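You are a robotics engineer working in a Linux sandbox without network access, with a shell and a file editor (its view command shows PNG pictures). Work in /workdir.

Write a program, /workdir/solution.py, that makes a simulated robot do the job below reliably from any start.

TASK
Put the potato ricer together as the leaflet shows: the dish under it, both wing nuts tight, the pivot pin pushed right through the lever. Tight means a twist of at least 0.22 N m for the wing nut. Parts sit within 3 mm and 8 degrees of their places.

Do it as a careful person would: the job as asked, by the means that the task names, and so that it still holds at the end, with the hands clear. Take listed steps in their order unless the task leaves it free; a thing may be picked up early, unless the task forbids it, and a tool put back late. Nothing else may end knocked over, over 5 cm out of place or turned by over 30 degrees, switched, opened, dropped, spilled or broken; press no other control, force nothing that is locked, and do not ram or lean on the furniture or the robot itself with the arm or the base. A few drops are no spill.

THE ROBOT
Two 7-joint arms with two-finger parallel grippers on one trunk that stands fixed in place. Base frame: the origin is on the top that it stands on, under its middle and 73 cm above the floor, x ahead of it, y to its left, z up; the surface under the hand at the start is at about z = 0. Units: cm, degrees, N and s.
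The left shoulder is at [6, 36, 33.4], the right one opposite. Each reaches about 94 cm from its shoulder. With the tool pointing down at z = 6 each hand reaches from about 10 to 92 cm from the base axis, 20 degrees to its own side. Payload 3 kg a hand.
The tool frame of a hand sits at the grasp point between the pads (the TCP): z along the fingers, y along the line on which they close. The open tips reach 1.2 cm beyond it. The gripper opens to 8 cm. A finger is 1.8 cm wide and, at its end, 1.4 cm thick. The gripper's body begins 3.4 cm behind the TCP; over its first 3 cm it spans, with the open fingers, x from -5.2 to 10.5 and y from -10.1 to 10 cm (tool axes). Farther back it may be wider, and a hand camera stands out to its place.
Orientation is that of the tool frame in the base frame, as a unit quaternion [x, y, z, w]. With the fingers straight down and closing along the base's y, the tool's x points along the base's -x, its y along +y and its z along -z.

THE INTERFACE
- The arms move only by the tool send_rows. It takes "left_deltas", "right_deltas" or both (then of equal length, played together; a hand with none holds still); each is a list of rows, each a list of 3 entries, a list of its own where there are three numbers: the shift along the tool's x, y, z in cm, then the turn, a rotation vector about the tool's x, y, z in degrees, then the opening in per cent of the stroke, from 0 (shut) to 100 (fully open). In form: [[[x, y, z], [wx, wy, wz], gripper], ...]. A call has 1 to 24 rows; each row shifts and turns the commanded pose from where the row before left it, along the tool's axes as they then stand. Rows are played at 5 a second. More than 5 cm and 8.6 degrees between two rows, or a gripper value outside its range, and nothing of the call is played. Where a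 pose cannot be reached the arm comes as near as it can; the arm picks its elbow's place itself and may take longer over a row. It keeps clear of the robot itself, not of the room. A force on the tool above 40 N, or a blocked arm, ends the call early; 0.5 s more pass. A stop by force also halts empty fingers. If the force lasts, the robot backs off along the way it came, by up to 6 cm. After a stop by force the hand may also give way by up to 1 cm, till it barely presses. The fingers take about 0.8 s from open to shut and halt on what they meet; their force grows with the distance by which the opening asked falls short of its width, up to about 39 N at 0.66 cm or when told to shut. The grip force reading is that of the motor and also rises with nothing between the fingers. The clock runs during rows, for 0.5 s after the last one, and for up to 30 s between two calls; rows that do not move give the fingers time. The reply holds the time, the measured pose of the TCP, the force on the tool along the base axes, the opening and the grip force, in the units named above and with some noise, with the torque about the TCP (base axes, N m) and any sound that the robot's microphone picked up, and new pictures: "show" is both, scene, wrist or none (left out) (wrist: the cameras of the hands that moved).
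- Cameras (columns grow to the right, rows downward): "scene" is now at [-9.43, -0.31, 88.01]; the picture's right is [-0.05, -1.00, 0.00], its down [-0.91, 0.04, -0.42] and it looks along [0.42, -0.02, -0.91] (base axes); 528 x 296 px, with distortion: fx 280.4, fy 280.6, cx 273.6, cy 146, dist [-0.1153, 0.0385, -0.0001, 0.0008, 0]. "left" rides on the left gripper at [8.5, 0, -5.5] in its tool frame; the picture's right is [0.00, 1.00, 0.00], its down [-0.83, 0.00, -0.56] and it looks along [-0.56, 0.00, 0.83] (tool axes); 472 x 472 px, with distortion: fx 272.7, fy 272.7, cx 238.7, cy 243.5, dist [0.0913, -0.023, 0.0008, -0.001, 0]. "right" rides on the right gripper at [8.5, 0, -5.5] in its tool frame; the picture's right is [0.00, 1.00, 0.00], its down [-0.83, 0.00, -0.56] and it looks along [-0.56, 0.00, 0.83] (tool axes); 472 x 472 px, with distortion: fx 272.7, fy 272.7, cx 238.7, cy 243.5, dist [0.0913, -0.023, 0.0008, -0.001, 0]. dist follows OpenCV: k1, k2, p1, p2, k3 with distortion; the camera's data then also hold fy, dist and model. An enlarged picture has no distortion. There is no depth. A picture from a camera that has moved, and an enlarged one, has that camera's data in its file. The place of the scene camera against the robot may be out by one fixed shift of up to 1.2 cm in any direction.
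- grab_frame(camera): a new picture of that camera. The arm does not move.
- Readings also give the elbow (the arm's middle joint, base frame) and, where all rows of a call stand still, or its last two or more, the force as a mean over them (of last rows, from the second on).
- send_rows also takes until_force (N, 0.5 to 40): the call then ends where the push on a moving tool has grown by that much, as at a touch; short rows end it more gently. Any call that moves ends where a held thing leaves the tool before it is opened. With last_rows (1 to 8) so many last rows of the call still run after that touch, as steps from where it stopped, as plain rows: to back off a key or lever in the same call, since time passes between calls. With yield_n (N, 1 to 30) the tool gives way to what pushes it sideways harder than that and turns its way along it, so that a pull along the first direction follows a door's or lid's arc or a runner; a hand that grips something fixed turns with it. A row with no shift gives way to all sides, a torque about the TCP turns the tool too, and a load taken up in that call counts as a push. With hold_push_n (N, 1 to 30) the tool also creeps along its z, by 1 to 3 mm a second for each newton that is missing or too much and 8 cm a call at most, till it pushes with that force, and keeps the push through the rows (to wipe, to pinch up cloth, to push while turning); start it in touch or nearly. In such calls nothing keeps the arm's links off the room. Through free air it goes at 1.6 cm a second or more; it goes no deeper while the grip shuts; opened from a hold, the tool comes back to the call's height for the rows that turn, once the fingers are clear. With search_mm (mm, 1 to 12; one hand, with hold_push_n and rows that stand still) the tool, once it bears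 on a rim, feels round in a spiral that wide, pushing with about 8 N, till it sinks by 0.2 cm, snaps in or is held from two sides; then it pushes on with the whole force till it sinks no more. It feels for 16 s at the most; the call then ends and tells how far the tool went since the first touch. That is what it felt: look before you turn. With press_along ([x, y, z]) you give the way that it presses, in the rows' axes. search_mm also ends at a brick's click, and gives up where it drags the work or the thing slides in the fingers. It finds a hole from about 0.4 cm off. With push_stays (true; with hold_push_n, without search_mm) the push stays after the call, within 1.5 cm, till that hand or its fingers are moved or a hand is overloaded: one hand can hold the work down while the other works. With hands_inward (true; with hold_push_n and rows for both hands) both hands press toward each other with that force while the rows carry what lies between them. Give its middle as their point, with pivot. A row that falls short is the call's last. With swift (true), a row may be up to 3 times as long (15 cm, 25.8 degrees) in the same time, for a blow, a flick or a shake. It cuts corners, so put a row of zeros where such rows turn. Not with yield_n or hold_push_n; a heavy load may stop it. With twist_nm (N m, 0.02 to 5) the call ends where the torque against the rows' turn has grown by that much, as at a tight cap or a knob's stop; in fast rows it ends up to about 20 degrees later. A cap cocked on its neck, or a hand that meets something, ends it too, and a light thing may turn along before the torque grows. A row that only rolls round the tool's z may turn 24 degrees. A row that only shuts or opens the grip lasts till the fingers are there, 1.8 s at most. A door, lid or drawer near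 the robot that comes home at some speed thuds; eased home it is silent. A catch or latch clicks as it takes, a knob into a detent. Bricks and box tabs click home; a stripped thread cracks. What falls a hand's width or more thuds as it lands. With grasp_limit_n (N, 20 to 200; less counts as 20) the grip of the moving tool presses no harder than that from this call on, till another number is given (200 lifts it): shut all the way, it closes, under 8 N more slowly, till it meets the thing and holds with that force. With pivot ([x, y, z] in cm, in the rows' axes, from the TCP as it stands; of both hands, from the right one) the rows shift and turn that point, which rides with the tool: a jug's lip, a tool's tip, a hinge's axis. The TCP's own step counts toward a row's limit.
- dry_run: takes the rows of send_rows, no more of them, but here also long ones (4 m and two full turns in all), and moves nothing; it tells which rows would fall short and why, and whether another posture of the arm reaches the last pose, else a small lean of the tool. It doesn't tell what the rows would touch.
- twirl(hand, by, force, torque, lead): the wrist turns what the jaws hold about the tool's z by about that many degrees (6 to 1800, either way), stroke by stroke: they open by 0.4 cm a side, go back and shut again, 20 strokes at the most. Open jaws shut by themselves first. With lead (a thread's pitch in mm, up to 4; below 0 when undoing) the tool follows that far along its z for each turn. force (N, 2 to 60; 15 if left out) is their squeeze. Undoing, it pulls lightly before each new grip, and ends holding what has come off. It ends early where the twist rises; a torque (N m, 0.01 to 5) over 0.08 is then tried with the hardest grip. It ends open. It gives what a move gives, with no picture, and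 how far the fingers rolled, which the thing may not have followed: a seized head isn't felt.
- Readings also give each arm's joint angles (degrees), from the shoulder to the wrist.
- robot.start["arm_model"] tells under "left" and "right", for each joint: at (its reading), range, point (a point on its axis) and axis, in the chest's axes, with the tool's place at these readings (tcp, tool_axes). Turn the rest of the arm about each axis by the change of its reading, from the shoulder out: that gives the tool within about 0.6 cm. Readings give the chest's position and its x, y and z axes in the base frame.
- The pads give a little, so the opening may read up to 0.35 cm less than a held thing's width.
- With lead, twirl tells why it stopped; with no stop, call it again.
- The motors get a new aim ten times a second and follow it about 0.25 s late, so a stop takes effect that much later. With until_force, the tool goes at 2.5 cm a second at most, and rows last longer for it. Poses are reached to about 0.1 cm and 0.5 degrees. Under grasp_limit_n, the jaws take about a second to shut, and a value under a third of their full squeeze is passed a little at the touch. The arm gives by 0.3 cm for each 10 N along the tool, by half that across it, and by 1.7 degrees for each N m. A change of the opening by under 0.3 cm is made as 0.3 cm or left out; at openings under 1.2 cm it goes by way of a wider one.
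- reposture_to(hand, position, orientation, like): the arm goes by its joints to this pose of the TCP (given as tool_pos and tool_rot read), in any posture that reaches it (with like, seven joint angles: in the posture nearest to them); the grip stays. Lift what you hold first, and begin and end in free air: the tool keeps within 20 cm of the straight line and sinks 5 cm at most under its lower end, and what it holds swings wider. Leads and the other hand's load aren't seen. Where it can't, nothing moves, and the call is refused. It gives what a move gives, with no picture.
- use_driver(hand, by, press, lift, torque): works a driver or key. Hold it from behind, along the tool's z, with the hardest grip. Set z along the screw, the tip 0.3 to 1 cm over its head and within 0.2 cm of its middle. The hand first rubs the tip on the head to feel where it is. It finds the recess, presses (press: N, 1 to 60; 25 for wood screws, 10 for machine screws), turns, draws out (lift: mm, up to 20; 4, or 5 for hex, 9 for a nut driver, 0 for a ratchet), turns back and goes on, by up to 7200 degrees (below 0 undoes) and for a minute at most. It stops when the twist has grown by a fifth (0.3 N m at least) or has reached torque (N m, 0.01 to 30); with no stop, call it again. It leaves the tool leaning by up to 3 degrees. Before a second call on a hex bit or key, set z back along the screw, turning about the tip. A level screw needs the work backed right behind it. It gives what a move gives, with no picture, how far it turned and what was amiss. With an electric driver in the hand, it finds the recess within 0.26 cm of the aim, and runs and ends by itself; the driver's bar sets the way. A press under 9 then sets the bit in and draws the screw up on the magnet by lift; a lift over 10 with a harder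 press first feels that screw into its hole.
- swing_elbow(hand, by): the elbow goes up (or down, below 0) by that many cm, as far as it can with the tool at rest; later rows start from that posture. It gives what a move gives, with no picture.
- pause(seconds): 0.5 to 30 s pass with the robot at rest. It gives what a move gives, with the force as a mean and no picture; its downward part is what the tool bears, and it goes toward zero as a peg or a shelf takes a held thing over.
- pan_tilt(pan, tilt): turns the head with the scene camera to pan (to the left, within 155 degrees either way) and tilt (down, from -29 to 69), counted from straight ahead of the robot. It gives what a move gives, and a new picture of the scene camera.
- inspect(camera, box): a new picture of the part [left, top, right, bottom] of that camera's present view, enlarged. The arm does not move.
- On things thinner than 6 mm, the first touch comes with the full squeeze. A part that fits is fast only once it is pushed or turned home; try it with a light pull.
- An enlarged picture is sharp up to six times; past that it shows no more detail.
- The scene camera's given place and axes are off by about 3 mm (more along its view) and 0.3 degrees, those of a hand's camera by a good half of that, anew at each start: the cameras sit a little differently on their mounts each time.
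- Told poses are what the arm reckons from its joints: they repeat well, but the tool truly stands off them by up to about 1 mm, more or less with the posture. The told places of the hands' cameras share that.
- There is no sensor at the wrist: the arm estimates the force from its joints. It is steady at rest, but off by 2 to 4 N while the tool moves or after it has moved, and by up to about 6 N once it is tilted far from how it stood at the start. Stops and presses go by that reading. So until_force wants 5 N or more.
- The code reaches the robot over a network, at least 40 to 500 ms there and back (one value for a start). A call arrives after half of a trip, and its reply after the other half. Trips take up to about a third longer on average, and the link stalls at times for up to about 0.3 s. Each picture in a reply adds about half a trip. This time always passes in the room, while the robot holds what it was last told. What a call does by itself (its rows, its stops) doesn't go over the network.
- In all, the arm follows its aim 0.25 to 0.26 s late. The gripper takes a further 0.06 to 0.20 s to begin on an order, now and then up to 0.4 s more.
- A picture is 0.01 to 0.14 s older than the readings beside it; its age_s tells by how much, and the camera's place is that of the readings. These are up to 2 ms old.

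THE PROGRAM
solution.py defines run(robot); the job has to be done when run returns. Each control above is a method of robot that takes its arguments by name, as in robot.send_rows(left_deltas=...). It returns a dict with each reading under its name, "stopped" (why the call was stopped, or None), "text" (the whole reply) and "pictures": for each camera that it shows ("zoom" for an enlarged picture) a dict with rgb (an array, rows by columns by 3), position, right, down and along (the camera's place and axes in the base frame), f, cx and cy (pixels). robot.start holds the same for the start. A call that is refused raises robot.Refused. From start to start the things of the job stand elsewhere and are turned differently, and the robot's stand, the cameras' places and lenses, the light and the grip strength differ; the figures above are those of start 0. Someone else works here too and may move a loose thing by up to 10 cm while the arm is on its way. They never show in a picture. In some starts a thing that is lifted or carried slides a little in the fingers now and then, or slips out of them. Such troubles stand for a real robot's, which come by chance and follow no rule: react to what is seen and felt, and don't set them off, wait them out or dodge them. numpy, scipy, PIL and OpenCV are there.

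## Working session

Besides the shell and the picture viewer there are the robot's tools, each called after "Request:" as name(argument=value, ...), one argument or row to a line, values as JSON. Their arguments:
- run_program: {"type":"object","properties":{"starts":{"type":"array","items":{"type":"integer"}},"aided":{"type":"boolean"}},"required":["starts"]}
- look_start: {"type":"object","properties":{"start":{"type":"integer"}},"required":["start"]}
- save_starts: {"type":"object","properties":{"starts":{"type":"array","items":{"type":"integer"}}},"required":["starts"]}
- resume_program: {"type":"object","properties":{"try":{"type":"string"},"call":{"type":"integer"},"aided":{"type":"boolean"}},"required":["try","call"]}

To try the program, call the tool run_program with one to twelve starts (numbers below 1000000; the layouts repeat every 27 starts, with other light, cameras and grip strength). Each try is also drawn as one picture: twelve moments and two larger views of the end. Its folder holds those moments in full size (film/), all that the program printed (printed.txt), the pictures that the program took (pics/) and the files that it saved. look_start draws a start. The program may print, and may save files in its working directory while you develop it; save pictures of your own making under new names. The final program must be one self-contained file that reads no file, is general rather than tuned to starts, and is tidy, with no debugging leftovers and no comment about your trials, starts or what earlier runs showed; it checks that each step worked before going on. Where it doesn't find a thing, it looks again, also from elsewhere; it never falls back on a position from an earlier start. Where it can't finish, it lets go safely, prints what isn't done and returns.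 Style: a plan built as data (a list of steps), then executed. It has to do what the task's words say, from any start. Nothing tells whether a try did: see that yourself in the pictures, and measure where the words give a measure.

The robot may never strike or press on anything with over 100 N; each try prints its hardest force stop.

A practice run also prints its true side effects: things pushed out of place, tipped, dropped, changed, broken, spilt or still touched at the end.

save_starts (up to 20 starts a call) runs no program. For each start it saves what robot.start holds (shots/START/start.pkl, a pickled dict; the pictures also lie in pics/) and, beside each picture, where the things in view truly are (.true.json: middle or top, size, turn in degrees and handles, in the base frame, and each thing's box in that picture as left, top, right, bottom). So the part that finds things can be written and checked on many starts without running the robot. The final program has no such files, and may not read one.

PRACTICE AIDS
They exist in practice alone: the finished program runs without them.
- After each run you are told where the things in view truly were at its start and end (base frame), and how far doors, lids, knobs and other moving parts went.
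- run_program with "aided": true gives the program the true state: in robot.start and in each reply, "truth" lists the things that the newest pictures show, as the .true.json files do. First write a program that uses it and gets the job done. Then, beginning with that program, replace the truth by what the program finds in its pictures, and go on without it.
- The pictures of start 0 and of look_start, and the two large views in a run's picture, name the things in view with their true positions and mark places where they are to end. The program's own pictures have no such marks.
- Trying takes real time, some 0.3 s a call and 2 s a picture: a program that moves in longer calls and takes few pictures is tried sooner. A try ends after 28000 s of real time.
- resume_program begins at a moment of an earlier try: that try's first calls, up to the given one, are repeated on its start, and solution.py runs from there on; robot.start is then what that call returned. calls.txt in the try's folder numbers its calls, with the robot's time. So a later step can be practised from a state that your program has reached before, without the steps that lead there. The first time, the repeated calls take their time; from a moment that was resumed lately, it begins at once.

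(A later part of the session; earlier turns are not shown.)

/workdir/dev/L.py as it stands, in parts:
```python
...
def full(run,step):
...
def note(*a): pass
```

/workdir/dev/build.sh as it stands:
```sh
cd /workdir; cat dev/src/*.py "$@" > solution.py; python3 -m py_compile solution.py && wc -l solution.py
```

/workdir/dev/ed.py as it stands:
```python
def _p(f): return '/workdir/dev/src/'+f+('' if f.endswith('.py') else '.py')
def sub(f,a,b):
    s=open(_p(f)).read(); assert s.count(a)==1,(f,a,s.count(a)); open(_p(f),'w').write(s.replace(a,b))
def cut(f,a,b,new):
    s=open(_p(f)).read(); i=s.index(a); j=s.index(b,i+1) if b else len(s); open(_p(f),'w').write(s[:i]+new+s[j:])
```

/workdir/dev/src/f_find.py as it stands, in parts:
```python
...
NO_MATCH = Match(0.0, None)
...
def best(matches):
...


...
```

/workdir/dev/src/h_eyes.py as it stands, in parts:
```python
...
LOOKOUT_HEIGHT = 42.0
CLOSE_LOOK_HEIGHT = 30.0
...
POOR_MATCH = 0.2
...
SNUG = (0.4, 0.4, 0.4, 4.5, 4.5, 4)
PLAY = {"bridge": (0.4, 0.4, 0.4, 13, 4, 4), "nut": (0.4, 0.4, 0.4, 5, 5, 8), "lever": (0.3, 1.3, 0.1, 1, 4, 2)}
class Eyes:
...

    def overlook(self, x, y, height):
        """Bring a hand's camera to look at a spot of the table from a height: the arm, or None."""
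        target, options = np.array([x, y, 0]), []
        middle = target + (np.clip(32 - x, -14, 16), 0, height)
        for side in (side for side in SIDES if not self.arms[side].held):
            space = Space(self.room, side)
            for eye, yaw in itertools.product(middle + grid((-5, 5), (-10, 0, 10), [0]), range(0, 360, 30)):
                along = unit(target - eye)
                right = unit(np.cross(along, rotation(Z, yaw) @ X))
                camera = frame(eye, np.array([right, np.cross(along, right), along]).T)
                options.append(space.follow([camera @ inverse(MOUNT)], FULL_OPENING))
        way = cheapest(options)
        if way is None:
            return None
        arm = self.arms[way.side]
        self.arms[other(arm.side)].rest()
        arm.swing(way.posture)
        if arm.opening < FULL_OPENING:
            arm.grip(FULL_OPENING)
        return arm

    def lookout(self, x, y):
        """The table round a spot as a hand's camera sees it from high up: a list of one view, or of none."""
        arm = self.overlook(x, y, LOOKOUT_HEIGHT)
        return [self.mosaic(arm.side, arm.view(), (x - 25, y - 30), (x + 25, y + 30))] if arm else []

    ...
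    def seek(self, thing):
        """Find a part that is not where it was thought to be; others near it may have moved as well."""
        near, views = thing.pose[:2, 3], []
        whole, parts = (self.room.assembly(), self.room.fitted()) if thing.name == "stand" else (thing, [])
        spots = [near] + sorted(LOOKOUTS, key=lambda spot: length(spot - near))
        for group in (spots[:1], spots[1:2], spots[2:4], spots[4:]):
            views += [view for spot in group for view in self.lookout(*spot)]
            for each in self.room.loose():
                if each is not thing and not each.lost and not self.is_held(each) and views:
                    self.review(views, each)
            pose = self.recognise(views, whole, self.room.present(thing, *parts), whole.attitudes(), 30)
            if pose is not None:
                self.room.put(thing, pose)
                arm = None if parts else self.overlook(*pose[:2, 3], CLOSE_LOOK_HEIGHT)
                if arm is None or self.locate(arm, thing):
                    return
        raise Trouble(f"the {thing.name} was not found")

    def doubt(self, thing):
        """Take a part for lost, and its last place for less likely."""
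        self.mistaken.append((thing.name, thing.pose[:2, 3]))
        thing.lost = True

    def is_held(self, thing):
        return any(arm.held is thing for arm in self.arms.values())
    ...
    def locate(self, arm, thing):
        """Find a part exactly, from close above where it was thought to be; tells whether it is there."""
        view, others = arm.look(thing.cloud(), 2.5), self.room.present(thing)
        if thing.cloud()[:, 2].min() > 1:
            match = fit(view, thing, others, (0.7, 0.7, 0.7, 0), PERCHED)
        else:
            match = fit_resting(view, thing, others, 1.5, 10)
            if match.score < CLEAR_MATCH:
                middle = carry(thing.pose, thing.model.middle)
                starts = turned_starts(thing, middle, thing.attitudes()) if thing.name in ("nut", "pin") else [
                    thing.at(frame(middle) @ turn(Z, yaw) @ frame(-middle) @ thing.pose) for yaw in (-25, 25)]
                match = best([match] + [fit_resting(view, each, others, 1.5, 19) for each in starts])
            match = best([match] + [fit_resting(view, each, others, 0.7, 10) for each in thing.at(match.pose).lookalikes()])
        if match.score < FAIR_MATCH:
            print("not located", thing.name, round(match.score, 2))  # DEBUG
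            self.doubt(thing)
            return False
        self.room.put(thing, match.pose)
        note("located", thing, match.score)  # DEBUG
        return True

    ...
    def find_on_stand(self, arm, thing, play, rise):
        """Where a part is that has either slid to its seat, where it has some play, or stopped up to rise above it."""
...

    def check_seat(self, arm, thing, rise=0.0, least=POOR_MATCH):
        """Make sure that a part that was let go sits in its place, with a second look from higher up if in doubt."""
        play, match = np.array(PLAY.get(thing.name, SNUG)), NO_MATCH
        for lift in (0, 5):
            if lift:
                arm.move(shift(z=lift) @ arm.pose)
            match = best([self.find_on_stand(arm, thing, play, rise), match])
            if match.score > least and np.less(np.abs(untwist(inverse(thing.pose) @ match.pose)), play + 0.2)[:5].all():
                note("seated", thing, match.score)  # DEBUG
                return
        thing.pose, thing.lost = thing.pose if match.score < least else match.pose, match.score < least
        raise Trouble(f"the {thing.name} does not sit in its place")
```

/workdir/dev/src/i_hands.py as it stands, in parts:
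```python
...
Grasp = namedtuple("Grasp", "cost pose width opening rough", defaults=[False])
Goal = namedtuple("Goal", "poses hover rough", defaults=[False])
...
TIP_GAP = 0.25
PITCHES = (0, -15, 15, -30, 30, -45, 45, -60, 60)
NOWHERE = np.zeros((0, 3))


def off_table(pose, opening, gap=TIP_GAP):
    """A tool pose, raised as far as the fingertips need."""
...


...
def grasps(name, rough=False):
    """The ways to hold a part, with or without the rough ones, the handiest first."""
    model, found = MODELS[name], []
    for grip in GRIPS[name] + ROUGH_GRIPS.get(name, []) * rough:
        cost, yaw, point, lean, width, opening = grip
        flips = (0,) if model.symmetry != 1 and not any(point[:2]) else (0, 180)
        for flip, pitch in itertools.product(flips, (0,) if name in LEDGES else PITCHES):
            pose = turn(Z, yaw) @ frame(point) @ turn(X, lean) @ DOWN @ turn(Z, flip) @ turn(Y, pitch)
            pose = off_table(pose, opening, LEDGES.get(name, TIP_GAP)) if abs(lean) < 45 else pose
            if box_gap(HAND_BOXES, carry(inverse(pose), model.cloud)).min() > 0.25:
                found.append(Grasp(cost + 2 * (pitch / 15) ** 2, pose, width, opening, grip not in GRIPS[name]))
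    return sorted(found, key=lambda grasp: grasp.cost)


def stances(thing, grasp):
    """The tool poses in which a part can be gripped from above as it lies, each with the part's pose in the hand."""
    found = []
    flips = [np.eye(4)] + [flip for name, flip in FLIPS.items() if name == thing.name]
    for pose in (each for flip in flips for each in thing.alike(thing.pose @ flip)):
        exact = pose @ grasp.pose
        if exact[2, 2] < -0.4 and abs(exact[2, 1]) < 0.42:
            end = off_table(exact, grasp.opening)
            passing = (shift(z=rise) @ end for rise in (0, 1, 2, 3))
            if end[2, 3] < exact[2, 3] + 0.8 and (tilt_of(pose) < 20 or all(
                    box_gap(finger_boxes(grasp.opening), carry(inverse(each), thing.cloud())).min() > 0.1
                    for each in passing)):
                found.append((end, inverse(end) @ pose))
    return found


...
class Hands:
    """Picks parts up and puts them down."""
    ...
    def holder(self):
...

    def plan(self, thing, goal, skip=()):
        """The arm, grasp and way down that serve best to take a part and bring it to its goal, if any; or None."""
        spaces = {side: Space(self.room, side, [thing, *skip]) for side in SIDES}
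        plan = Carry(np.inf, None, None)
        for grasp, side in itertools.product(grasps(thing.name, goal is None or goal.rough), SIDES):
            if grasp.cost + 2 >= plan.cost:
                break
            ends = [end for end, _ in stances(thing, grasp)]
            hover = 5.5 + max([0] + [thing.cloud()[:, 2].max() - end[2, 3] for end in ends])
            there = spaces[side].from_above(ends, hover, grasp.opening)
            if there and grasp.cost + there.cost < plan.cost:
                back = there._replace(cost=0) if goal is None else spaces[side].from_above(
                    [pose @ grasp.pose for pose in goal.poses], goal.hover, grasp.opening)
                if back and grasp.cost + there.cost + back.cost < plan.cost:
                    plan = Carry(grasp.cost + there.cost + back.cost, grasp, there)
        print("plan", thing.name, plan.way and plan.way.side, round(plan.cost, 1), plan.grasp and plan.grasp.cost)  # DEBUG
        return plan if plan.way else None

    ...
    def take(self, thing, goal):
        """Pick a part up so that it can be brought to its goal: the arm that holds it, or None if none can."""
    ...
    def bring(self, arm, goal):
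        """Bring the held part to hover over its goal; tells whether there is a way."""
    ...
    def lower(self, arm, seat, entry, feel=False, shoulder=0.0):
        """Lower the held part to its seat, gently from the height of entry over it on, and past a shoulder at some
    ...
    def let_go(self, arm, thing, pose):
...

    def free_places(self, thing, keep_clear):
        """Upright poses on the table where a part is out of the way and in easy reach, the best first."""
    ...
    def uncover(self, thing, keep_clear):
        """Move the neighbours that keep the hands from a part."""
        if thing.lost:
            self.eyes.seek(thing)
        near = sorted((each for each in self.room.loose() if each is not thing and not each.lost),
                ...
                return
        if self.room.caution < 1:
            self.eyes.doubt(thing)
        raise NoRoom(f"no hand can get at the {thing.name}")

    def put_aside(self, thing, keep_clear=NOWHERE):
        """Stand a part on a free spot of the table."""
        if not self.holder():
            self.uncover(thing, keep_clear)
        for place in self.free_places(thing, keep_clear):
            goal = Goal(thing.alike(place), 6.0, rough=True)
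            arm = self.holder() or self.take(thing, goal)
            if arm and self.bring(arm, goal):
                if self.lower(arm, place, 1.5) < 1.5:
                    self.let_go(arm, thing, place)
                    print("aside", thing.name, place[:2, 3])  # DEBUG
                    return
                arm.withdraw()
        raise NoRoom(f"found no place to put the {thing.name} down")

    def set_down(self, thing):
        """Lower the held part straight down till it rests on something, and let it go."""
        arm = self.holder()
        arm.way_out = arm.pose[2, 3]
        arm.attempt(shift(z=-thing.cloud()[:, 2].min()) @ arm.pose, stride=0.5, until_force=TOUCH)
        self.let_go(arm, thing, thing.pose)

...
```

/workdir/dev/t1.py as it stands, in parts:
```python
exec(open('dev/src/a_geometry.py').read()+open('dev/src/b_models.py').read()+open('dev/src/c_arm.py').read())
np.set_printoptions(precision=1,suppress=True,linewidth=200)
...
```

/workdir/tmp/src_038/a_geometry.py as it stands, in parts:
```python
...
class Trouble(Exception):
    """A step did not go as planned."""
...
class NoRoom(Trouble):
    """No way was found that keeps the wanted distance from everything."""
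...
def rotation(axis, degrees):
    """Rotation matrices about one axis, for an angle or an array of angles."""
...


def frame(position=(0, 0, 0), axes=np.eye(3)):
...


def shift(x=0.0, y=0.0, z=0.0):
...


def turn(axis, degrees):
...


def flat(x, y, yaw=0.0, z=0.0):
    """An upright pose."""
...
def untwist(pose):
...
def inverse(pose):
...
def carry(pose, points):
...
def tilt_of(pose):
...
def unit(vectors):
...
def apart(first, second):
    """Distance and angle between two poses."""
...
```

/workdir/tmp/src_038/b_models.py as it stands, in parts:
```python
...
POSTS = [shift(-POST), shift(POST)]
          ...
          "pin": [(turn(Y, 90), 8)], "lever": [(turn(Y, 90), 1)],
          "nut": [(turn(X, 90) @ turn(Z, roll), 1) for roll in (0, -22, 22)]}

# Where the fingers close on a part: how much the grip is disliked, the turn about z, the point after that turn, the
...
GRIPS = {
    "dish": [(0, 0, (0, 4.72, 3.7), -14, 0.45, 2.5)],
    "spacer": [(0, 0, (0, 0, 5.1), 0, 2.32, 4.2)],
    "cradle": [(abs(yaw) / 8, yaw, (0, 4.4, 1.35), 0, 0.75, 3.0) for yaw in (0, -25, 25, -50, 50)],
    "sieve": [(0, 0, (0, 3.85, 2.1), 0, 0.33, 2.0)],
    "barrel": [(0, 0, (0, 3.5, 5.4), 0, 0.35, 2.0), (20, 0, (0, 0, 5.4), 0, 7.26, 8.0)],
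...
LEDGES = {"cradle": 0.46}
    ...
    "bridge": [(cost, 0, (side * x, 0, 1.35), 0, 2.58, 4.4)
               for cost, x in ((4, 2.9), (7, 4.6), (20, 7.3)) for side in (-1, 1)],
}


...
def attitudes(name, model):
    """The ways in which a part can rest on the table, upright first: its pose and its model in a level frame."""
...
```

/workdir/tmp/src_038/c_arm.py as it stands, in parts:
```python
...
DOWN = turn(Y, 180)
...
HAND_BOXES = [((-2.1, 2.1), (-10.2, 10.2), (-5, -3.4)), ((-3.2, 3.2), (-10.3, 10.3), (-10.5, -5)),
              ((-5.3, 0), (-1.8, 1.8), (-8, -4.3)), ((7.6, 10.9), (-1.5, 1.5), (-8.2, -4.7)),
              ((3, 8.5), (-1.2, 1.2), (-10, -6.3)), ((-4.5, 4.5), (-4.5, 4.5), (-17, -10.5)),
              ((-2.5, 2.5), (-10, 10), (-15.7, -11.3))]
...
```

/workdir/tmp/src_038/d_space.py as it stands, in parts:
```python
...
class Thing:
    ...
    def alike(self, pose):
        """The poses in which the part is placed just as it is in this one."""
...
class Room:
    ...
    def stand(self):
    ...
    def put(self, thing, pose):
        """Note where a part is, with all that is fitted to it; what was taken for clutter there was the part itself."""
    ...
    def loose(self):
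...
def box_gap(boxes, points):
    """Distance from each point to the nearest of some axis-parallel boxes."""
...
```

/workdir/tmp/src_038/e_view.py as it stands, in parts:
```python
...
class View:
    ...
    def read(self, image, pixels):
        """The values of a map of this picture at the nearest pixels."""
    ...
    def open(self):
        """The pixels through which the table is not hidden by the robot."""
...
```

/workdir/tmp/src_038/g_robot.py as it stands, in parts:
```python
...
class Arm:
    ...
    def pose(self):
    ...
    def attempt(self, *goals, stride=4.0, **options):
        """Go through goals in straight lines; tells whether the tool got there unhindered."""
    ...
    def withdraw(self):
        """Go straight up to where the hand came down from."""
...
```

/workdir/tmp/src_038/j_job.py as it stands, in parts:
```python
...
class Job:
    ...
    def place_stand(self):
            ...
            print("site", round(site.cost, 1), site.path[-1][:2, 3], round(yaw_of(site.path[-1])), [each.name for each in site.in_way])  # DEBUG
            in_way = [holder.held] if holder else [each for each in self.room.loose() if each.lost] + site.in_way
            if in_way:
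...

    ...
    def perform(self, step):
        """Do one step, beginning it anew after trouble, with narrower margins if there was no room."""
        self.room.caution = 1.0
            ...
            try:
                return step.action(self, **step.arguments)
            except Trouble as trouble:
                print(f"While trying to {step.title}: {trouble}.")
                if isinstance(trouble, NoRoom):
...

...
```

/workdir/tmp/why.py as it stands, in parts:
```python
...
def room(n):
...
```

```bash
cd /workdir && python3 - <<'E'
exec(open('/workdir/dev/ed.py').read())
sub('b_models.py','''"nut": [(turn(X, 90) @ turn(Z, roll), 1) for roll in (0, -22, 22)]}
''','''"nut": [(turn(X, 90) @ turn(Z, roll), 1) for roll in (0, -22, 22)] + [(turn(X, 124), 1)]}

# The tilts at which a fallen part may be let go where the hand cannot lean far enough to stand it up in one go.
HALFWAY = {"nut": (35, 90)}
''')
sub('i_hands.py','''PITCHES = (0, -15, 15, -30, 30, -45, 45, -60, 60)
''','''PITCHES = (0, -15, 15, -30, 30, -45, 45, -60, 60)
ROUGH_PITCHES = (-75, 75, -90, 90, -105, 105, -120, 120)
''')
sub('i_hands.py','''        for flip, pitch in itertools.product(flips, (0,) if name in LEDGES else PITCHES):
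''','''        pitches = (0,) if name in LEDGES else PITCHES + ROUGH_PITCHES * (rough and name in HALFWAY)
        for flip, pitch in itertools.product(flips, pitches):
''')
sub('i_hands.py','''                found.append(Grasp(cost + 2 * (pitch / 15) ** 2, pose, width, opening, grip not in GRIPS[name]))
''','''                swivels = grip not in GRIPS[name] or pitch not in PITCHES
                found.append(Grasp(cost + 2 * (pitch / 15) ** 2, pose, width, opening, swivels))
''')
sub('i_hands.py','exact[2, 3] + 0.8 and','exact[2, 3] + 1.3 and')
cut('i_hands.py','    def put_aside(self','    def set_down','''    def put_aside(self, thing, keep_clear=NOWHERE):
        """Stand a part on a free spot of the table, or lay it there as nearly upright as the hand can."""
        if not self.holder():
            self.uncover(thing, keep_clear)
        tilts = [0] + [tilt for tilt in HALFWAY.get(thing.name, ()) if tilt < tilt_of(thing.pose) - 20]
        for tilt, place in itertools.product(tilts, self.free_places(thing, keep_clear)):
            leant = shift(z=-carry(turn(X, tilt), thing.model.cloud)[:, 2].min() * bool(tilt)) @ turn(X, tilt)
            poses = [pose for yaw in range(0, 360 if tilt else 1, 30) for pose in thing.alike(place @ turn(Z, yaw) @ leant)]
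            goal = Goal(poses, 6.0, rough=True)
            arm = self.holder() or self.take(thing, goal)
            if arm and self.bring(arm, goal):
                place = min(poses, key=lambda pose: apart(pose, thing.pose)[1])
                if self.lower(arm, place, 1.5) < 1.5:
                    self.let_go(arm, thing, place)
                    thing.lost = bool(tilt)
                    print("aside", thing.name, place[:2, 3], tilt)  # DEBUG
                    return
                arm.withdraw()
        raise NoRoom(f"found no place to put the {thing.name} down")

''')
# uncover: look closely rather than doubt at once
sub('i_hands.py','''        if self.room.caution < 1:
            self.eyes.doubt(thing)
''','''        if self.room.caution < 1:
            self.eyes.verify(thing)
''')
sub('h_eyes.py','''                self.room.put(thing, pose)
                arm = None if parts else self.overlook(*pose[:2, 3], CLOSE_LOOK_HEIGHT)
                if arm is None or self.locate(arm, thing):
                    return
        raise Trouble(f"the {thing.name} was not found")

    def doubt(self, thing):
        """Take a part for lost, and its last place for less likely."""
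        self.mistaken.append((thing.name, thing.pose[:2, 3]))
        thing.lost = True
''','''                self.room.put(thing, pose)
                if parts or self.verify(thing):
                    return
        raise Trouble(f"the {thing.name} was not found")

    def verify(self, thing):
        """Look at a part from near by, where a hand can get there; tells whether it still counts as found."""
        arm = self.overlook(thing.pose[:3, 3], CLOSE_LOOK_HEIGHT)
        return arm is None or self.locate(arm, thing)
''')
sub('h_eyes.py','''            self.doubt(thing)
            return False
''','''            self.mistaken.append((thing.name, thing.pose[:2, 3]))
            thing.lost = True
            return False
''')
sub('h_eyes.py','''    def overlook(self, x, y, height):
        """Bring a hand's camera to look at a spot of the table from a height: the arm, or None."""
        target, options = np.array([x, y, 0]), []
        middle = target + (np.clip(32 - x, -14, 16), 0, height)
''','''    def overlook(self, target, height):
        """Bring a hand's camera to look at a point from so much higher up: the arm, or None."""
        middle, options = target + (np.clip(32 - target[0], -14, 16), 0, height), []
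''')
sub('h_eyes.py','self.overlook(x, y, LOOKOUT_HEIGHT)','self.overlook(np.array([x, y, 0]), LOOKOUT_HEIGHT)')
cut('h_eyes.py','    def check_seat(self',None,'''    def viewpoints(self, arm, thing):
        """Arms that look at a part, one after another: this one where it is, then higher up, then any from aside."""
        yield arm
        if arm.attempt(shift(z=5) @ arm.pose):
            yield arm
        yield from filter(None, [self.overlook(carry(thing.pose, thing.model.middle), CLOSE_LOOK_HEIGHT)])

    def check_seat(self, arm, thing, rise=0.0, least=POOR_MATCH):
        """Make sure that a part that was let go sits in its place, with further looks if in doubt."""
        play, match = np.array(PLAY.get(thing.name, SNUG)), NO_MATCH
        for arm in self.viewpoints(arm, thing):
            match = best([self.find_on_stand(arm, thing, play, rise), match])
            if match.score > least and np.less(np.abs(untwist(inverse(thing.pose) @ match.pose)), play + 0.2)[:5].all():
                note("seated", thing, match.score)  # DEBUG
                return
        thing.pose, thing.lost = thing.pose if match.score < least else match.pose, match.score < least
        raise Trouble(f"the {thing.name} does not sit in its place")
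''')
sub('j_job.py','''            try:
                return step.action(self, **step.arguments)
''','''            try:
                for thing in self.room.loose():
                    if thing.lost:
                        self.eyes.seek(thing)
                return step.action(self, **step.arguments)
''')
sub('j_job.py','''[holder.held] if holder else [each for each in self.room.loose() if each.lost] + site.in_way''','''[holder.held] if holder else site.in_way''')
sub('j_job.py','''"""Do one step, beginning it anew after trouble, with narrower margins if there was no room."""''','''"""Do one step. After trouble, find what is lost and begin anew, with narrower margins if there was no room."""''')
E
grep -n "doubt(" dev/src/*.py; cat > tmp/t8.py <<'E'
exec(open('/workdir/dev/L.py').read())
_p=print
run,step=sys.argv[1],int(sys.argv[2]); R=full(run,step); H=Hands(R,{},None)
nut=[t for t in R.loose() if t.name=='nut'][0]; x,y=nut.pose[:2,3]
rng=np.random.default_rng(0)
import builtins
print=lambda *a,**k:None
seat=R.stand.pose@shift(z=17.55)@POSTS[step>12]
for k in (1,2,4):
  for yaw in range(0,360,60):
    nut.pose=flat(x,y,yaw)@nut.attitudes()[k][0]; t0=time.time()
    d=H.plan(nut,Goal(nut.alike(seat),4.4)); place=H.free_places(nut,NOWHERE)[0]; line='%d %3d direct %s'%(tilt_of(nut.pose),yaw,d and (round(d.cost),d.grasp.cost))
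    for tilt in (0,35,90):
        leant = shift(z=-carry(turn(X, tilt), nut.model.cloud)[:, 2].min() * bool(tilt)) @ turn(X, tilt)
        poses = [pose for yaw in range(0, 360 if tilt else 1, 30) for pose in nut.alike(place @ turn(Z, yaw) @ leant)]
        p=H.plan(nut,Goal(poses,6,True)); line+=' | %d %s'%(tilt,p and (round(p.cost),p.grasp.cost))
    _p(line,'%.1fs'%(time.time()-t0),flush=True)
E
python3 tmp/t8.py 038_start53 13
```

```text
90   0 direct None | 0 None | 35 (45, 26.0) | 90 None 2.1s
90  60 direct None | 0 None | 35 (61, 40.0) | 90 None 1.8s
90 120 direct None | 0 None | 35 (54, 40.0) | 90 None 1.5s
90 180 direct None | 0 None | 35 (46, 26.0) | 90 None 1.8s
90 240 direct None | 0 None | 35 (68, 26.0) | 90 None 2.5s
90 300 direct None | 0 None | 35 (57, 26.0) | 90 None 2.1s
90   0 direct None | 0 None | 35 None | 90 None 0.4s
90  60 direct None | 0 None | 35 None | 90 None 0.5s
90 120 direct None | 0 None | 35 None | 90 None 0.4s
90 180 direct None | 0 None | 35 None | 90 None 0.4s
90 240 direct None | 0 None | 35 None | 90 None 0.4s
90 300 direct None | 0 None | 35 None | 90 None 0.4s
123   0 direct None | 0 None | 35 None | 90 None 0.6s
123  60 direct None | 0 None | 35 None | 90 None 0.6s
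123 120 direct None | 0 None | 35 None | 90 None 0.6s
123 180 direct None | 0 None | 35 None | 90 None 0.7s
123 240 direct None | 0 None | 35 None | 90 None 0.7s
123 300 direct None | 0 None | 35 None | 90 None 0.7s
```

```bash
cd /workdir && python3 - <<'E'
exec(open('/workdir/dev/ed.py').read())
sub('b_models.py','''               for cost, x in ((4, 2.9), (7, 4.6), (20, 7.3)) for side in (-1, 1)],
''','''               for cost, x in ((4, 2.9), (7, 4.6), (20, 7.3)) for side in (-1, 1)],
    "nut": [(0, 90, (0, 0, 1.35), 0, 3.6, 5.4)],
''')
sub('i_hands.py','ROUGH_PITCHES = (-75, 75, -90, 90, -105, 105, -120, 120)','RIGHTING_PITCHES = [sign * pitch for pitch in range(45, 121, 15) for sign in (-1, 1)]')
cut('i_hands.py','        pitches = (0,) if name in LEDGES','    return sorted(found','''        swivels = grip not in GRIPS[name]
        righting = swivels and name in HALFWAY
        for flip, pitch in itertools.product(flips, RIGHTING_PITCHES if righting else (0,) if name in LEDGES else PITCHES):
            pose = turn(Z, yaw) @ frame(point) @ turn(X, lean) @ DOWN @ turn(Z, flip) @ turn(Y, pitch)
            pose = pose if righting or abs(lean) > 45 else off_table(pose, opening, LEDGES.get(name, TIP_GAP))
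            if box_gap(HAND_BOXES, carry(inverse(pose), model.cloud)).min() > 0.25:
                found.append(Grasp(cost + 2 * (pitch / 15) ** 2, pose, width, opening, swivels))
''')
sub('i_hands.py','''            end = off_table(exact, grasp.opening)
''','''            if grasp.rough:
                levelling = rotation(unit(np.cross(Z, exact[:3, 1])), np.degrees(np.arcsin(exact[2, 1])))
                exact = frame(exact[:3, 3], levelling @ exact[:3, :3])
            end = off_table(exact, grasp.opening)
''')
E
sed -i 's/for k in (1,2,4)/for k in (1,2,3,4)/; s/range(0,360,60)/range(0,360,90)/' tmp/t8.py; python3 tmp/t8.py 038_start53 13 & python3 tmp/t8.py 038_start47 11 > tmp/o1.txt; wait; cat tmp/o1.txt
```

```text
90   0 direct None | 0 None | 35 (37, 18.0) | 90 None 2.3s
90  90 direct None | 0 None | 35 (63, 40.0) | 90 None 1.7s
90 180 direct None | 0 None | 35 (38, 18.0) | 90 None 2.2s
90 270 direct None | 0 None | 35 (72, 40.0) | 90 None 1.5s
90   0 direct None | 0 None | 35 (37, 18.0) | 90 None 1.6s
90  90 direct None | 0 None | 35 None | 90 None 1.3s
90 180 direct None | 0 None | 35 (38, 18.0) | 90 None 1.5s
90 270 direct None | 0 None | 35 None | 90 None 1.4s
90   0 direct None | 0 None | 35 (37, 18.0) | 90 None 1.6s
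90  90 direct None | 0 None | 35 None | 90 None 1.5s
90 180 direct None | 0 None | 35 (38, 18.0) | 90 None 1.6s
90 270 direct None | 0 None | 35 None | 90 None 1.4s
123   0 direct None | 0 None | 35 None | 90 None 1.1s
123  90 direct None | 0 None | 35 None | 90 None 0.9s
123 180 direct None | 0 None | 35 None | 90 None 1.1s
123 270 direct None | 0 None | 35 None | 90 None 1.0s
90   0 direct (69, 26.0) | 0 None | 35 (48, 18.0) | 90 None 1.9s
90  90 direct (57, 26.0) | 0 None | 35 (36, 18.0) | 90 None 1.7s
90 180 direct (58, 26.0) | 0 None | 35 (37, 18.0) | 90 None 1.7s
90 270 direct (67, 26.0) | 0 None | 35 (46, 18.0) | 90 None 1.7s
90   0 direct None | 0 None | 35 (48, 18.0) | 90 None 1.2s
90  90 direct None | 0 None | 35 (36, 18.0) | 90 None 1.2s
90 180 direct None | 0 None | 35 (37, 18.0) | 90 None 1.1s
90 270 direct None | 0 None | 35 (45, 18.0) | 90 None 1.2s
90   0 direct None | 0 None | 35 (48, 18.0) | 90 None 1.3s
90  90 direct None | 0 None | 35 (36, 18.0) | 90 None 1.3s
90 180 direct None | 0 None | 35 (37, 18.0) | 90 None 1.3s
90 270 direct None | 0 None | 35 (45, 18.0) | 90 None 1.3s
123   0 direct None | 0 None | 35 None | 90 None 1.1s
123  90 direct None | 0 None | 35 None | 90 None 1.1s
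123 180 direct None | 0 None | 35 None | 90 None 1.1s
123 270 direct None | 0 None | 35 None | 90 None 1.1s
```

```bash
cd /workdir && python3 - <<'E'
exec(open('/workdir/dev/ed.py').read())
sub('i_hands.py','''                    [pose @ grasp.pose for pose in goal.poses], goal.hover, grasp.opening)''','''                    [off_table(pose @ grasp.pose, grasp.opening) for pose in goal.poses], goal.hover, grasp.opening)''')
sub('i_hands.py','if tilt < tilt_of(thing.pose) - 20]','if tilt < tilt_of(thing.pose) + 15]')
E
sed -i 's/for k in (1,2,3,4)/for k in (2,4)/' tmp/t8.py; python3 tmp/t8.py 038_start53 13 & python3 tmp/t8.py 038_start47 11 > tmp/o1.txt; wait; cat tmp/o1.txt; grep -n -A14 "^== 13" runs/038_start53/dbg.txt | cut -c1-170; grep -E "^== " runs/038_start52/dbg.txt
```

```text
90   0 direct None | 0 None | 35 (37, 18.0) | 90 (44, 32.0) 1.8s
90  90 direct None | 0 None | 35 (54, 32.0) | 90 (47, 32.0) 1.3s
90 180 direct None | 0 None | 35 (38, 18.0) | 90 (41, 18.0) 1.5s
90 270 direct None | 0 None | 35 (64, 32.0) | 90 (57, 32.0) 1.4s
123   0 direct None | 0 None | 35 None | 90 (64, 50.0) 1.2s
123  90 direct None | 0 None | 35 None | 90 (113, 98.0) 1.3s
123 180 direct None | 0 None | 35 None | 90 (64, 50.0) 1.2s
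123 270 direct None | 0 None | 35 None | 90 (105, 72.0) 1.2s
90   0 direct None | 0 None | 35 (48, 18.0) | 90 (54, 32.0) 1.1s
90  90 direct None | 0 None | 35 (36, 18.0) | 90 (44, 32.0) 0.9s
90 180 direct None | 0 None | 35 (36, 18.0) | 90 (44, 32.0) 0.8s
90 270 direct None | 0 None | 35 (45, 18.0) | 90 (52, 32.0) 1.0s
123   0 direct None | 0 None | 35 None | 90 (89, 50.0) 1.0s
123  90 direct None | 0 None | 35 None | 90 (76, 50.0) 0.9s
123 180 direct None | 0 None | 35 None | 90 (77, 50.0) 0.9s
123 270 direct None | 0 None | 35 None | 90 (86, 50.0) 0.9s
242:== 13 put on the second wing nut 860.5 #431 cpu 210
243-plan nut right 14.2 2.0
244-   located nut 0.70 err [ 0.1  -0.01  0.  ] yaw 0.7 tilt 0.0/0 #436 cpu 211
245-there nut [-0.02  0.03  0.06 -0.08  0.21 -0.16] 0.64 #439 cpu 211
246-grip nut 1.79 38.0
247-hold nut [-0.09  0.   -0.12  0.08 -0.    0.25] 0.66
248-   held nut 0.66 err [-0.09  0.07  0.04] yaw -0.4 tilt 0.2/0 #442 cpu 214
249-   #444 reposture_to stopped (right hand): the held thing left the tool; the commanded pose is now the measured heard: thud|stopped (right hand): the held thing left 
250-While trying to put on the second wing nut: the nut slipped out of the right hand.
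251-identify nut 0.23@38,-32/90 0.16@48,-28/90 0.12@52,-31/90
252-   located nut 0.41 err [-1.02 -1.4   1.52] yaw 6.2 tilt 90.0/124 #461 cpu 223
253-plan nut None inf None
254-plan nut None inf None
255-plan nut None inf None
256-plan nut None inf None
== 0 get ready 0.0 #0 cpu 0
== 1 find the parts 14.6 #9 cpu 1
== 2 set the stand within reach 37.2 #63 cpu 44
== 3 put the dish in its ring 352.1 #259 cpu 126
== 4 slip on the first spacer 387.2 #280 cpu 134
```

```bash
cd /workdir && cat > tmp/res.py <<'E'
_run=run
def run(robot):
    global RESUME,STOP_AT
    RESUME,STOP_AT={True:(('038_start53',13),15),False:(('038_start52',4),6)}[robot.start['time']>800]
    _run(robot)
E
bash dev/build.sh dev/rec.py tmp/res.py && python3 -c "import ast;ast.parse(open('solution.py').read())" && grep -A22 "^== 4" runs/038_start52/dbg.txt | cut -c1-150; sed -n '280,292p' runs/038_start52/calls.txt | cut -c1-120
```

```text
2334 solution.py
== 4 slip on the first spacer 387.2 #280 cpu 134
plan spacer left 14.7 8.0
   located spacer 0.83 err [-0.08  0.03  0.  ]  tilt 0.0/0 #284 cpu 139
there spacer [ 0.03  0.02  0.12  0.33 -0.29 -0.01] 0.78 #287 cpu 139
grip spacer 2.3 28.0
   #289 send_rows stopped in row 8 (left hand): the held thing left the tool; the commanded pose is now the  heard: thud
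While trying to slip on the first spacer: the spacer slipped out of the left hand.
identify spacer 0.31@41,42/90
   located spacer 0.58 err [ 1.93 -1.75  1.47]  tilt 90.0/119 #302 cpu 141
plan spacer left 54.6 18.0
   located spacer 0.52 err [ 1.74 -1.97  1.47]  tilt 90.0/119 #306 cpu 142
there spacer [-0.09 -0.08  0.04 -1.35 -0.08  0.  ] 0.52 #309 cpu 142
grip spacer 2.3 27.5
hold spacer [ 0.34  0.01 -0.1   1.2  11.27 -1.36] 0.58
   held spacer 0.58 err [ 1.97 -2.05  2.81]  tilt 101.2/119 #312 cpu 143
hold spacer [-0.15 -0.    0.28 -0.43 19.81  2.13] 0.85
   held spacer 0.85 err [ 1.14 -0.23  0.35]  tilt 19.5/18 #315 cpu 144
hold spacer [-0.03 -0.01 -0.    0.04 -0.62  0.06] 0.83
   held spacer 0.83 err [ 0.13 -0.03 -0.05]  tilt 0.7/2 #319 cpu 145
guide post [ 0.2  -0.06  0.03  0.02  0.01 -0.  ] 0.21
whole [ 0.06 -0.23 -0.01  0.   -0.01  0.29] 0.65
lower spacer -0.28 [ 0.11  0.   -0.28] [0.6, -0.3, 1.0] #324 cpu 146
hold spacer [-0.02 -0.    0.01  0.   -0.15  0.  ] 0.76
280 393.8 s send_rows
281 395.9 s reposture_to
282 397.6 s send_rows
283 397.6 s inspect
284 398.7 s send_rows
285 401.6 s send_rows
286 401.7 s inspect
287 403.0 s send_rows
288 405.2 s send_rows
289 407.7 s reposture_to
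290 409.9 s send_rows
291 409.9 s inspect
292 410.1 s inspect
```

Request:
resume_program(
  try="038_start53",
  call=444,
  aided=true,
)

```text
start 53: the program ran to its end; ended at 1156 s after 125 calls; force stops 0; side effects: none; picture: runs/039_start53/film.png
truly, at the start (base frame, cm): ricer stand middle [24.8, -15.3, 9.2], turned -81.0 degrees; mash dish middle [15.1, 3.1, 2.2], turned -75.0 degrees; spacer tube middle [16.4, 16.3, 2.8], turned -64.0 degrees; spacer tube middle [25.3, 14.7, 2.8], turned -103.0 degrees; ricer cradle middle [40.3, 9.9, 0.5], turned -95.0 degrees; ricing sieve middle [37.8, -5.0, 1.0], turned -90.0 degrees; ricer barrel middle [40.6, -23.3, 3.0], turned -112.0 degrees; ricer plunger middle [37.9, -34.3, 5.5], turned -110.0 degrees; ricer bridge middle [23.0, -37.0, 2.4], turned -93.0 degrees; ricer lever middle [32.6, -55.1, 0.9], turned -95.0 degrees; pivot pin middle [35.4, -43.5, 1.0], turned -68.0 degrees; wing nut middle [28.9, 20.4, 1.0], turned -97.0 degrees; wing nut middle [45.9, -45.5, 1.0], turned -48.0 degrees; ricer leaflet middle [57.9, -7.5, 13.3], turned -92.0 degrees; green lid knob middle [23.5, -67.5, 1.7], turned -180.0 degrees; short vented board middle [33.5, -80.5, 3.2], turned -90.0 degrees
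truly, at the end (base frame, cm): ricer stand middle [26.7, 1.1, 9.2], turned -95.0 degrees; mash dish middle [26.9, 1.1, 3.7], turned -150.0 degrees; spacer tube middle [26.1, -5.9, 4.3], turned 43.0 degrees; spacer tube middle [27.2, 8.1, 4.3], turned -99.0 degrees; ricer cradle middle [26.7, 1.1, 7.5], turned -95.0 degrees; ricing sieve middle [26.7, 1.2, 8.4], turned -122.0 degrees; ricer barrel middle [26.7, 1.2, 10.7], turned -87.0 degrees; ricer plunger middle [26.7, 1.2, 13.2], turned -25.0 degrees; ricer bridge middle [26.9, 1.1, 18.2], turned -94.0 degrees; ricer lever middle [32.6, -55.1, 0.9], turned -95.0 degrees; pivot pin middle [35.4, -43.5, 1.0], turned -68.0 degrees; wing nut middle [27.2, 8.1, 17.8], turned -142.0 degrees; wing nut middle [27.8, -12.5, 0.8], turned 9.0 degrees
While trying to put on the second wing nut: the fingers did not close properly on the nut.
While trying to put on the second wing nut: found no place to put the nut down.
While trying to put on the second wing nut: the nut slipped out of the left hand.
While trying to put on the second wing nut: no hand can get at the nut.
While trying to put on the second wing nut: no hand can get at the nut.
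While trying to put on the second wing nut: no hand can get at the nut.
While trying to put on the second wing nut: no hand can get at the nut.
While trying to put on the second wing nut: no hand can get at the nut.
Not done: put on the second wing nut; tighten the second wing nut; lay the lever in the bridge; line up the eye of the lever; put the pivot pin in; press the pivot pin home; take the hands away.
```

Request:
resume_program(
  try="038_start52",
  call=288,
  aided=true,
)

```text
start 52: the program ran to its end; ended at 494 s after 60 calls; force stops 0; side effects: none; picture: runs/040_start52/film.png
truly, at the start (base frame, cm): ricer stand middle [24.7, 33.2, 9.2], turned -64.0 degrees; mash dish middle [23.0, 53.3, 2.2], turned -100.0 degrees; spacer tube middle [32.4, 56.1, 2.8], turned -75.0 degrees; ricer cradle middle [41.1, 60.3, 0.5], turned -87.0 degrees; ricing sieve middle [41.6, 39.2, 1.0], turned -82.0 degrees; ricer barrel middle [40.8, 26.7, 3.0], turned -87.0 degrees; ricer plunger middle [36.2, 14.8, 5.5], turned -103.0 degrees; ricer bridge middle [19.2, 10.8, 2.4], turned -84.0 degrees; ricer lever middle [35.2, -6.5, 0.9], turned -88.0 degrees; pivot pin middle [46.1, 16.0, 1.0], turned -72.0 degrees; wing nut middle [32.3, 66.1, 1.0], turned -113.0 degrees; wing nut middle [49.1, 5.6, 1.0], turned -92.0 degrees; ricer leaflet middle [58.5, 42.0, 13.3], turned -88.0 degrees
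truly, at the end (base frame, cm): ricer stand middle [30.6, 0.2, 9.2], turned -83.0 degrees; mash dish middle [30.7, 0.1, 3.7], turned -168.0 degrees; spacer tube middle [31.4, -6.7, 4.3], turned 135.0 degrees; spacer tube middle [29.9, 7.1, 4.3], turned 33.0 degrees; ricer cradle middle [41.1, 60.3, 0.5], turned -87.0 degrees; ricing sieve middle [41.6, 39.2, 1.0], turned -82.0 degrees; ricer barrel middle [40.8, 26.7, 3.0], turned -87.0 degrees; ricer plunger middle [56.2, 12.1, 5.5], turned -123.0 degrees; ricer bridge middle [52.2, -14.0, 3.5], turned 6.0 degrees; ricer lever middle [49.7, -9.9, 0.9], turned 137.0 degrees; pivot pin middle [46.1, 16.0, 1.0], turned -72.0 degrees; wing nut middle [32.3, 66.1, 1.0], turned -113.0 degrees; wing nut middle [49.1, 5.6, 1.0], turned -92.0 degrees; green lid knob middle [23.5, -17.5, 1.7], turned 180.0 degrees; long vented board middle [29.5, -30.5, 3.2], turned -90.0 degrees; short vented board middle [33.5, -30.5, 3.2], turned -90.0 degrees
The potato ricer is put together.
```

```bash
cd /workdir && grep -v "^plan nut None" runs/039_start53/dbg.txt | cut -c1-170 | head -80; echo ----; cut -c1-170 runs/040_start52/dbg.txt | head -50
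```

```text
== 13 put on the second wing nut 894.8 #0 cpu 1
plan nut right 14.2 2.0
not located nut 0.03
identify nut 0.26@28,-73/90 0.23@38,-33/90
not located nut 0.24
identify nut 0.20@38,-33/90 0.11@28,-73/90
   located nut 0.56 err [-0.73 -0.28  1.92] yaw 0.2 tilt 124.0/124 #29 cpu 31
plan nut right 82.1 72.0
plan nut right 91.3 72.0
   located nut 0.55 err [-0.74 -0.21  1.92] yaw 0.0 tilt 124.0/124 #32 cpu 37
there nut [-0.03  0.05  0.    1.29 -0.26 -0.38] 0.75 #35 cpu 37
grip nut 3.48 37.5
hold nut [0.03 0.01 0.04 0.13 1.7  0.77] 0.7
   held nut 0.70 err [-0.73 -0.2   2.03] yaw 0.0 tilt 125.7/123 #38 cpu 40
   #42 send_rows stopped in row 9 (right hand): the force on the tool changed by as much as was asked; the  
lower nut 0.56 [-0.02 -0.08  0.56] [-1.6, -1.5, -2.0] #42 cpu 40
   #43 send_rows stopped in row 3 (right hand): the force on the tool changed by as much as was asked; the  
lower nut 0.53 [0.02 0.04 0.53] [-0.1, -2.0, -1.7] #43 cpu 40
aside nut [ 40. -22.] 90
identify nut 0.26@41,-22/90
   located nut 0.62 err [-0.88  0.19  1.52] yaw -0.8 tilt 90.0/90 #59 cpu 46
plan nut right 53.2 50.0
plan nut right 56.6 50.0
   located nut 0.57 err [-0.82  0.24  1.52] yaw -0.4 tilt 90.0/90 #62 cpu 55
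there nut [-0.    0.01 -0.02  1.38  0.12  0.4 ] 0.7 #65 cpu 55
grip nut 1.69 38.4
While trying to put on the second wing nut: the fingers did not close properly on the nut.
plan nut left 55.8 50.0
plan nut left 61.2 50.0
not located nut 0.28
identify nut 0.16@40,-23/0
   located nut 0.62 err [-0.02 -0.07  0.  ] yaw 0.5 tilt 0.0/0 #90 cpu 74
While trying to put on the second wing nut: found no place to put the nut down.
plan nut left 10.5 0.0
   located nut 0.58 err [-0.05 -0.05  0.  ] yaw 0.2 tilt 0.0/0 #95 cpu 88
there nut [ 0.03  0.04  0.01  0.44 -0.24 -0.05] 0.6 #98 cpu 88
grip nut 1.79 38.1
   #100 send_rows stopped in row 5 (left hand): the held thing left the tool; the commanded pose is now the  
While trying to put on the second wing nut: the nut slipped out of the left hand.
identify nut 0.24@28,-13/124
   located nut 0.64 err [ 0.09 -0.74  1.92] yaw -0.1 tilt 124.0/124 #114 cpu 96
   located nut 0.66 err [ 0.19 -0.75  1.92] yaw -0.1 tilt 124.0/124 #116 cpu 98
While trying to put on the second wing nut: no hand can get at the nut.
   located nut 0.65 err [ 0.19 -0.75  1.92] yaw -0.1 tilt 124.0/124 #118 cpu 100
While trying to put on the second wing nut: no hand can get at the nut.
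   located nut 0.66 err [ 0.19 -0.75  1.92] yaw -0.1 tilt 124.0/124 #120 cpu 102
While trying to put on the second wing nut: no hand can get at the nut.
   located nut 0.66 err [ 0.19 -0.75  1.92] yaw -0.0 tilt 124.0/124 #122 cpu 104
While trying to put on the second wing nut: no hand can get at the nut.
   located nut 0.66 err [ 0.19 -0.75  1.92] yaw 0.2 tilt 124.0/124 #124 cpu 106
While trying to put on the second wing nut: no hand can get at the nut.
Not done: put on the second wing nut; tighten the second wing nut; lay the lever in the bridge; line up the eye of the lever; put the pivot pin in; press the pivot pin ho
----
== 4 slip on the first spacer 403.8 #0 cpu 1
plan spacer left 13.5 8.0
not located spacer 0.07
identify spacer 0.23@32,57/90 0.11@28,60/90 0.11@31,58/0
   located spacer 0.84 err [ 1.88 -2.07  1.47]  tilt 90.0/90 #17 cpu 8
plan spacer left 35.3 18.0
   located spacer 0.93 err [ 1.82 -2.14  1.47]  tilt 90.0/90 #20 cpu 9
there spacer [ 0.   -0.03  0.04 -0.19  0.21 -0.04] 0.93 #23 cpu 9
grip spacer 2.33 27.6
hold spacer [ 0.06  0.01  0.06 -0.03 -0.82 -0.01] 0.95
   held spacer 0.95 err [-1.77  2.08  1.44]  tilt 89.2/90 #26 cpu 10
hold spacer [ 0.   -0.    0.01  0.04  0.14 -0.09] 0.73
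   held spacer 0.73 err [0.15 0.04 0.01]  tilt 0.4/179 #29 cpu 11
guide post [-0.04 -0.14 -0.02 -0.    0.03 -0.  ] 0.76
   stand stand 0.76 err [-0.03 -0.03  0.  ] yaw -1.8 tilt 0.0/0 #30 cpu 11
lower spacer -0.25 [ 0.06  0.01 -0.25] [1.1, 0.4, 1.7] #33 cpu 11
hold spacer [-0.01  0.    0.    0.02 -0.5  -0.02] 0.82
   held spacer 0.82 err [ 0.05  0.03 -0.04]  tilt 0.5/180 #34 cpu 12
seat spacer [-0.06  0.09  0.07  0.44 -0.77 -0.01] 0.63
   seated spacer 0.63 err [0.04 0.04 0.  ]  tilt 0.0/180 #37 cpu 12
== 5 slip on the second spacer 453.1 #37 cpu 12
plan spacer left 21.5 8.0
   located spacer 0.86 err [-0.01  0.12  0.  ]  tilt 0.0/0 #42 cpu 17
there spacer [ 0.05  0.1   0.19 -0.84  0.36 -0.  ] 0.93 #45 cpu 17
grip spacer 2.25 28.2
hold spacer [-0.11  0.01 -0.12 -0.05  2.25  0.01] 0.9
   held spacer 0.90 err [0.11 0.16 0.19]  tilt 2.3/0 #48 cpu 17
hold spacer [ 0.2  -0.    0.22 -0.1  -1.81  0.02] 0.92
   held spacer 0.92 err [ 0.04 -0.06 -0.02]  tilt 1.5/2 #52 cpu 19
guide post [ 0.12  0.31  0.02 -0.03 -0.03  0.  ] 0.7
   stand stand 0.70 err [ 0.29 -0.12  0.  ] yaw -1.8 tilt 0.0/0 #53 cpu 19
lower spacer -0.34 [-0.04  0.03 -0.34] [0.5, 0.7, 0.5] #56 cpu 19
hold spacer [ 0.22 -0.    0.22 -0.01 -1.15 -0.  ] 0.83
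   held spacer 0.83 err [ 0.08 -0.06 -0.04]  tilt 0.9/1 #57 cpu 20
seat spacer [ 0.14 -0.05  0.09  0.18 -0.19 -0.01] 0.78
   seated spacer 0.78 err [ 0.12 -0.19  0.  ]  tilt 0.0/0 #60 cpu 20
The potato ricer is put together.
```

```bash
cd /workdir && python3 - <<'E'
exec(open('/workdir/dev/ed.py').read())
sub('b_models.py','''    "nut": [(0, 90, (0, 0, 1.35), 0, 3.6, 5.4)],
''','''    "nut": [(0, 90, (0, 0, 1.35), 0, 3.6, 5.4)] + [(150, 0, (0, 0, 0.9), lean, 1.6, 4.8) for lean in (-107, 107)],
''')
sub('b_models.py','HALFWAY = {"nut": (35, 90)}','HALFWAY = {"nut": (35, 90, 124)}')
sub('i_hands.py','range(45, 121, 15)','range(45, 166, 15)')
sub('i_hands.py','righting = swivels and name in HALFWAY','righting = swivels and name in HALFWAY and not lean')
E
cat > tmp/t9.py <<'E'
exec(open('/workdir/dev/L.py').read())
_p=print
R=full('038_start53',13); H=Hands(R,{},None)
nut=[t for t in R.loose() if t.name=='nut'][0]
print=lambda *a,**k:None
for caution in (.25,):
 R.caution=caution
 for k in (0,1,4):
  for (x,y) in ((0,7.5),(0,9.5),(0,-7.5),(7,7.5),(11.5,0),(13.5,0),(-11.5,3),(-13.5,0)):
    line=''
    for yaw in range(0,360,30):
        nut.pose=R.stand.pose@flat(x,y,yaw)@nut.attitudes()[k][0]
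        d=H.plan(nut,None); line+=' %4s'%(d and round(d.grasp.cost))
    _p(round(tilt_of(nut.pose)),(x,y),line,flush=True)
E
python3 tmp/t9.py
```

```text
0 (0, 7.5)  None None None None None None None None None None None None
0 (0, 9.5)    16   16    8    8    8   16   16   16    8    8    8   16
0 (0, -7.5)  None None None None None None None None None None None None
0 (7, 7.5)    16 None None    8 None None   16 None None    8 None None
0 (11.5, 0)     8 None None   16 None None    8 None None   16 None None
0 (13.5, 0)     2    8    8   18   18    2    2    8    8   18   18    2
0 (-11.5, 3)     8 None None   16 None None    8 None None   16 None None
0 (-13.5, 0)     2    2   18   18    8   18    2    2   18   18    8   18
90 (0, 7.5)  None None None None None None   32 None None None None None
90 (0, 9.5)   128  128  158  158   26   32   32   32   26  158  158  128
90 (0, -7.5)  None None None None None None None None None None None None
90 (7, 7.5)   128 None None  158 None None   18 None None  158 None None
90 (11.5, 0)   158 None None   26 None None  158 None None  128 None None
90 (13.5, 0)   152   26   32   18   18   26  152  158   98   98   98  158
90 (-11.5, 3)   158 None None  128 None None  158 None None   32 None None
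90 (-13.5, 0)   152  152   98   98   98  158  152   26   18   18   18   40
124 (0, 7.5)  None None None None None None None None None None None None
124 (0, 9.5)   200  200  158  158  158   98   98   98  158  158  158  200
124 (0, -7.5)  None None None None None None None None None None None None
124 (7, 7.5)  None None None  158 None None   50 None None  158 None None
124 (11.5, 0)   158 None None   50 None None  158 None None None None None
124 (13.5, 0)   152   98   72   50   50   98  152  158  158  162  158  152
124 (-11.5, 3)   158 None None  200 None None  158 None None   50 None None
124 (-13.5, 0)   152  152  158  162  158  158  152   98   50   50   98   98
```

```bash
cd /workdir && bash dev/build.sh dev/rec.py && cp -r dev/src tmp/src_041 && grep -n -B6 -A4 -i "overload\|above 40\|force on the tool went\|too high\|40 N" runs/038_start51/dbg.txt | cut -c1-200 | head -40; grep -h "^   #" runs/03[58]*/dbg.txt | sed 's/#[0-9]*//; s/row [0-9]*//; s/left\|right/H/g; s/[0-9.]\+/N/g' | cut -c1-130 | sort | uniq -c | sort -rn | head -20
```

```text
2329 solution.py
21-plan lever left 6.8 2.0
22-plan lever left 11.1 2.0
23-   located lever 0.77 err [ 0.   -0.04  0.  ] yaw 0.1 tilt 0.0/0 #66 cpu 46
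24-there lever [ 0.01 -0.05  0.08 -1.69  0.13 -0.18] 0.86 #69 cpu 46
25-grip lever 0.78 33.1
26-lower lever -0.01 [ 0.06 -0.08 -0.01] [-0.7, -1.2, 2.5] #75 cpu 46
27:   #76 send_rows stopped in row 1 (left hand): the force on the tool passed its limit at 40 N (the readings 
28-aside lever [48. -6.]
29-site 11.1 [26.53 -0.46] 92 ['bridge', 'pin']
30-plan pin right 8.8 0.0
31-plan pin right 21.2 10.0
     99     send_rows stopped in  (H hand): the force on the tool changed by as much as was asked; the  
     32     send_rows stopped in  (H hand): the torque grew by the amount asked; the commanded pose is  
     32     send_rows stopped in  (H hand): the force on the tool changed by as much as was asked; the c 
     26     send_rows stopped in  (H hand): the force on the tool changed by as much as was asked; the 
     21     send_rows stopped in  (H hand): the torque grew by the amount asked; the commanded pose is 
     19     REFUSED reposture_to it found no way there; nothing moved
     18     send_rows stopped in  (H hand): the torque grew by the amount asked; the commanded pose is n 
     16     send_rows  heard: thud
     11     send_rows stopped in  (H hand): it sank and bears again, or is held from two sides; the com the H tool went since the first to
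      5     send_rows stopped in  (H hand): the held thing H the tool; the commanded pose is now the  
      4     send_rows stopped in  (H hand): the held thing H the tool; the commanded pose is now the 
      2     send_rows stopped in  (H hand): the held thing H the tool; the commanded pose is now the  heard: thud
      2     send_rows stopped in  (H hand): it sank and bears again, or is held from two sides; the comm the H tool went since the first t
      2     reposture_to stopped (H hand): the held thing H the tool; the commanded pose is now the measured heard: thud|stopped (H hand):
      1     send_rows stopped in  (H hand): the held thing H the tool; the commanded pose is now the heard: thud
      1     send_rows stopped in  (H hand): the force on the tool passed its limit at N N (the readings 
      1     send_rows stopped in  (H hand): the force on the tool passed its limit at N N (the readin 
      1     send_rows  the H tool went since the first touch: [N, N, -N]
      1     send_rows  the H tool went since the first touch: [-N, N, -N]
      1     reposture_to stopped (H hand): the held thing H the tool; the commanded pose is now the measured  heard: thud|stopped (H hand)
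```

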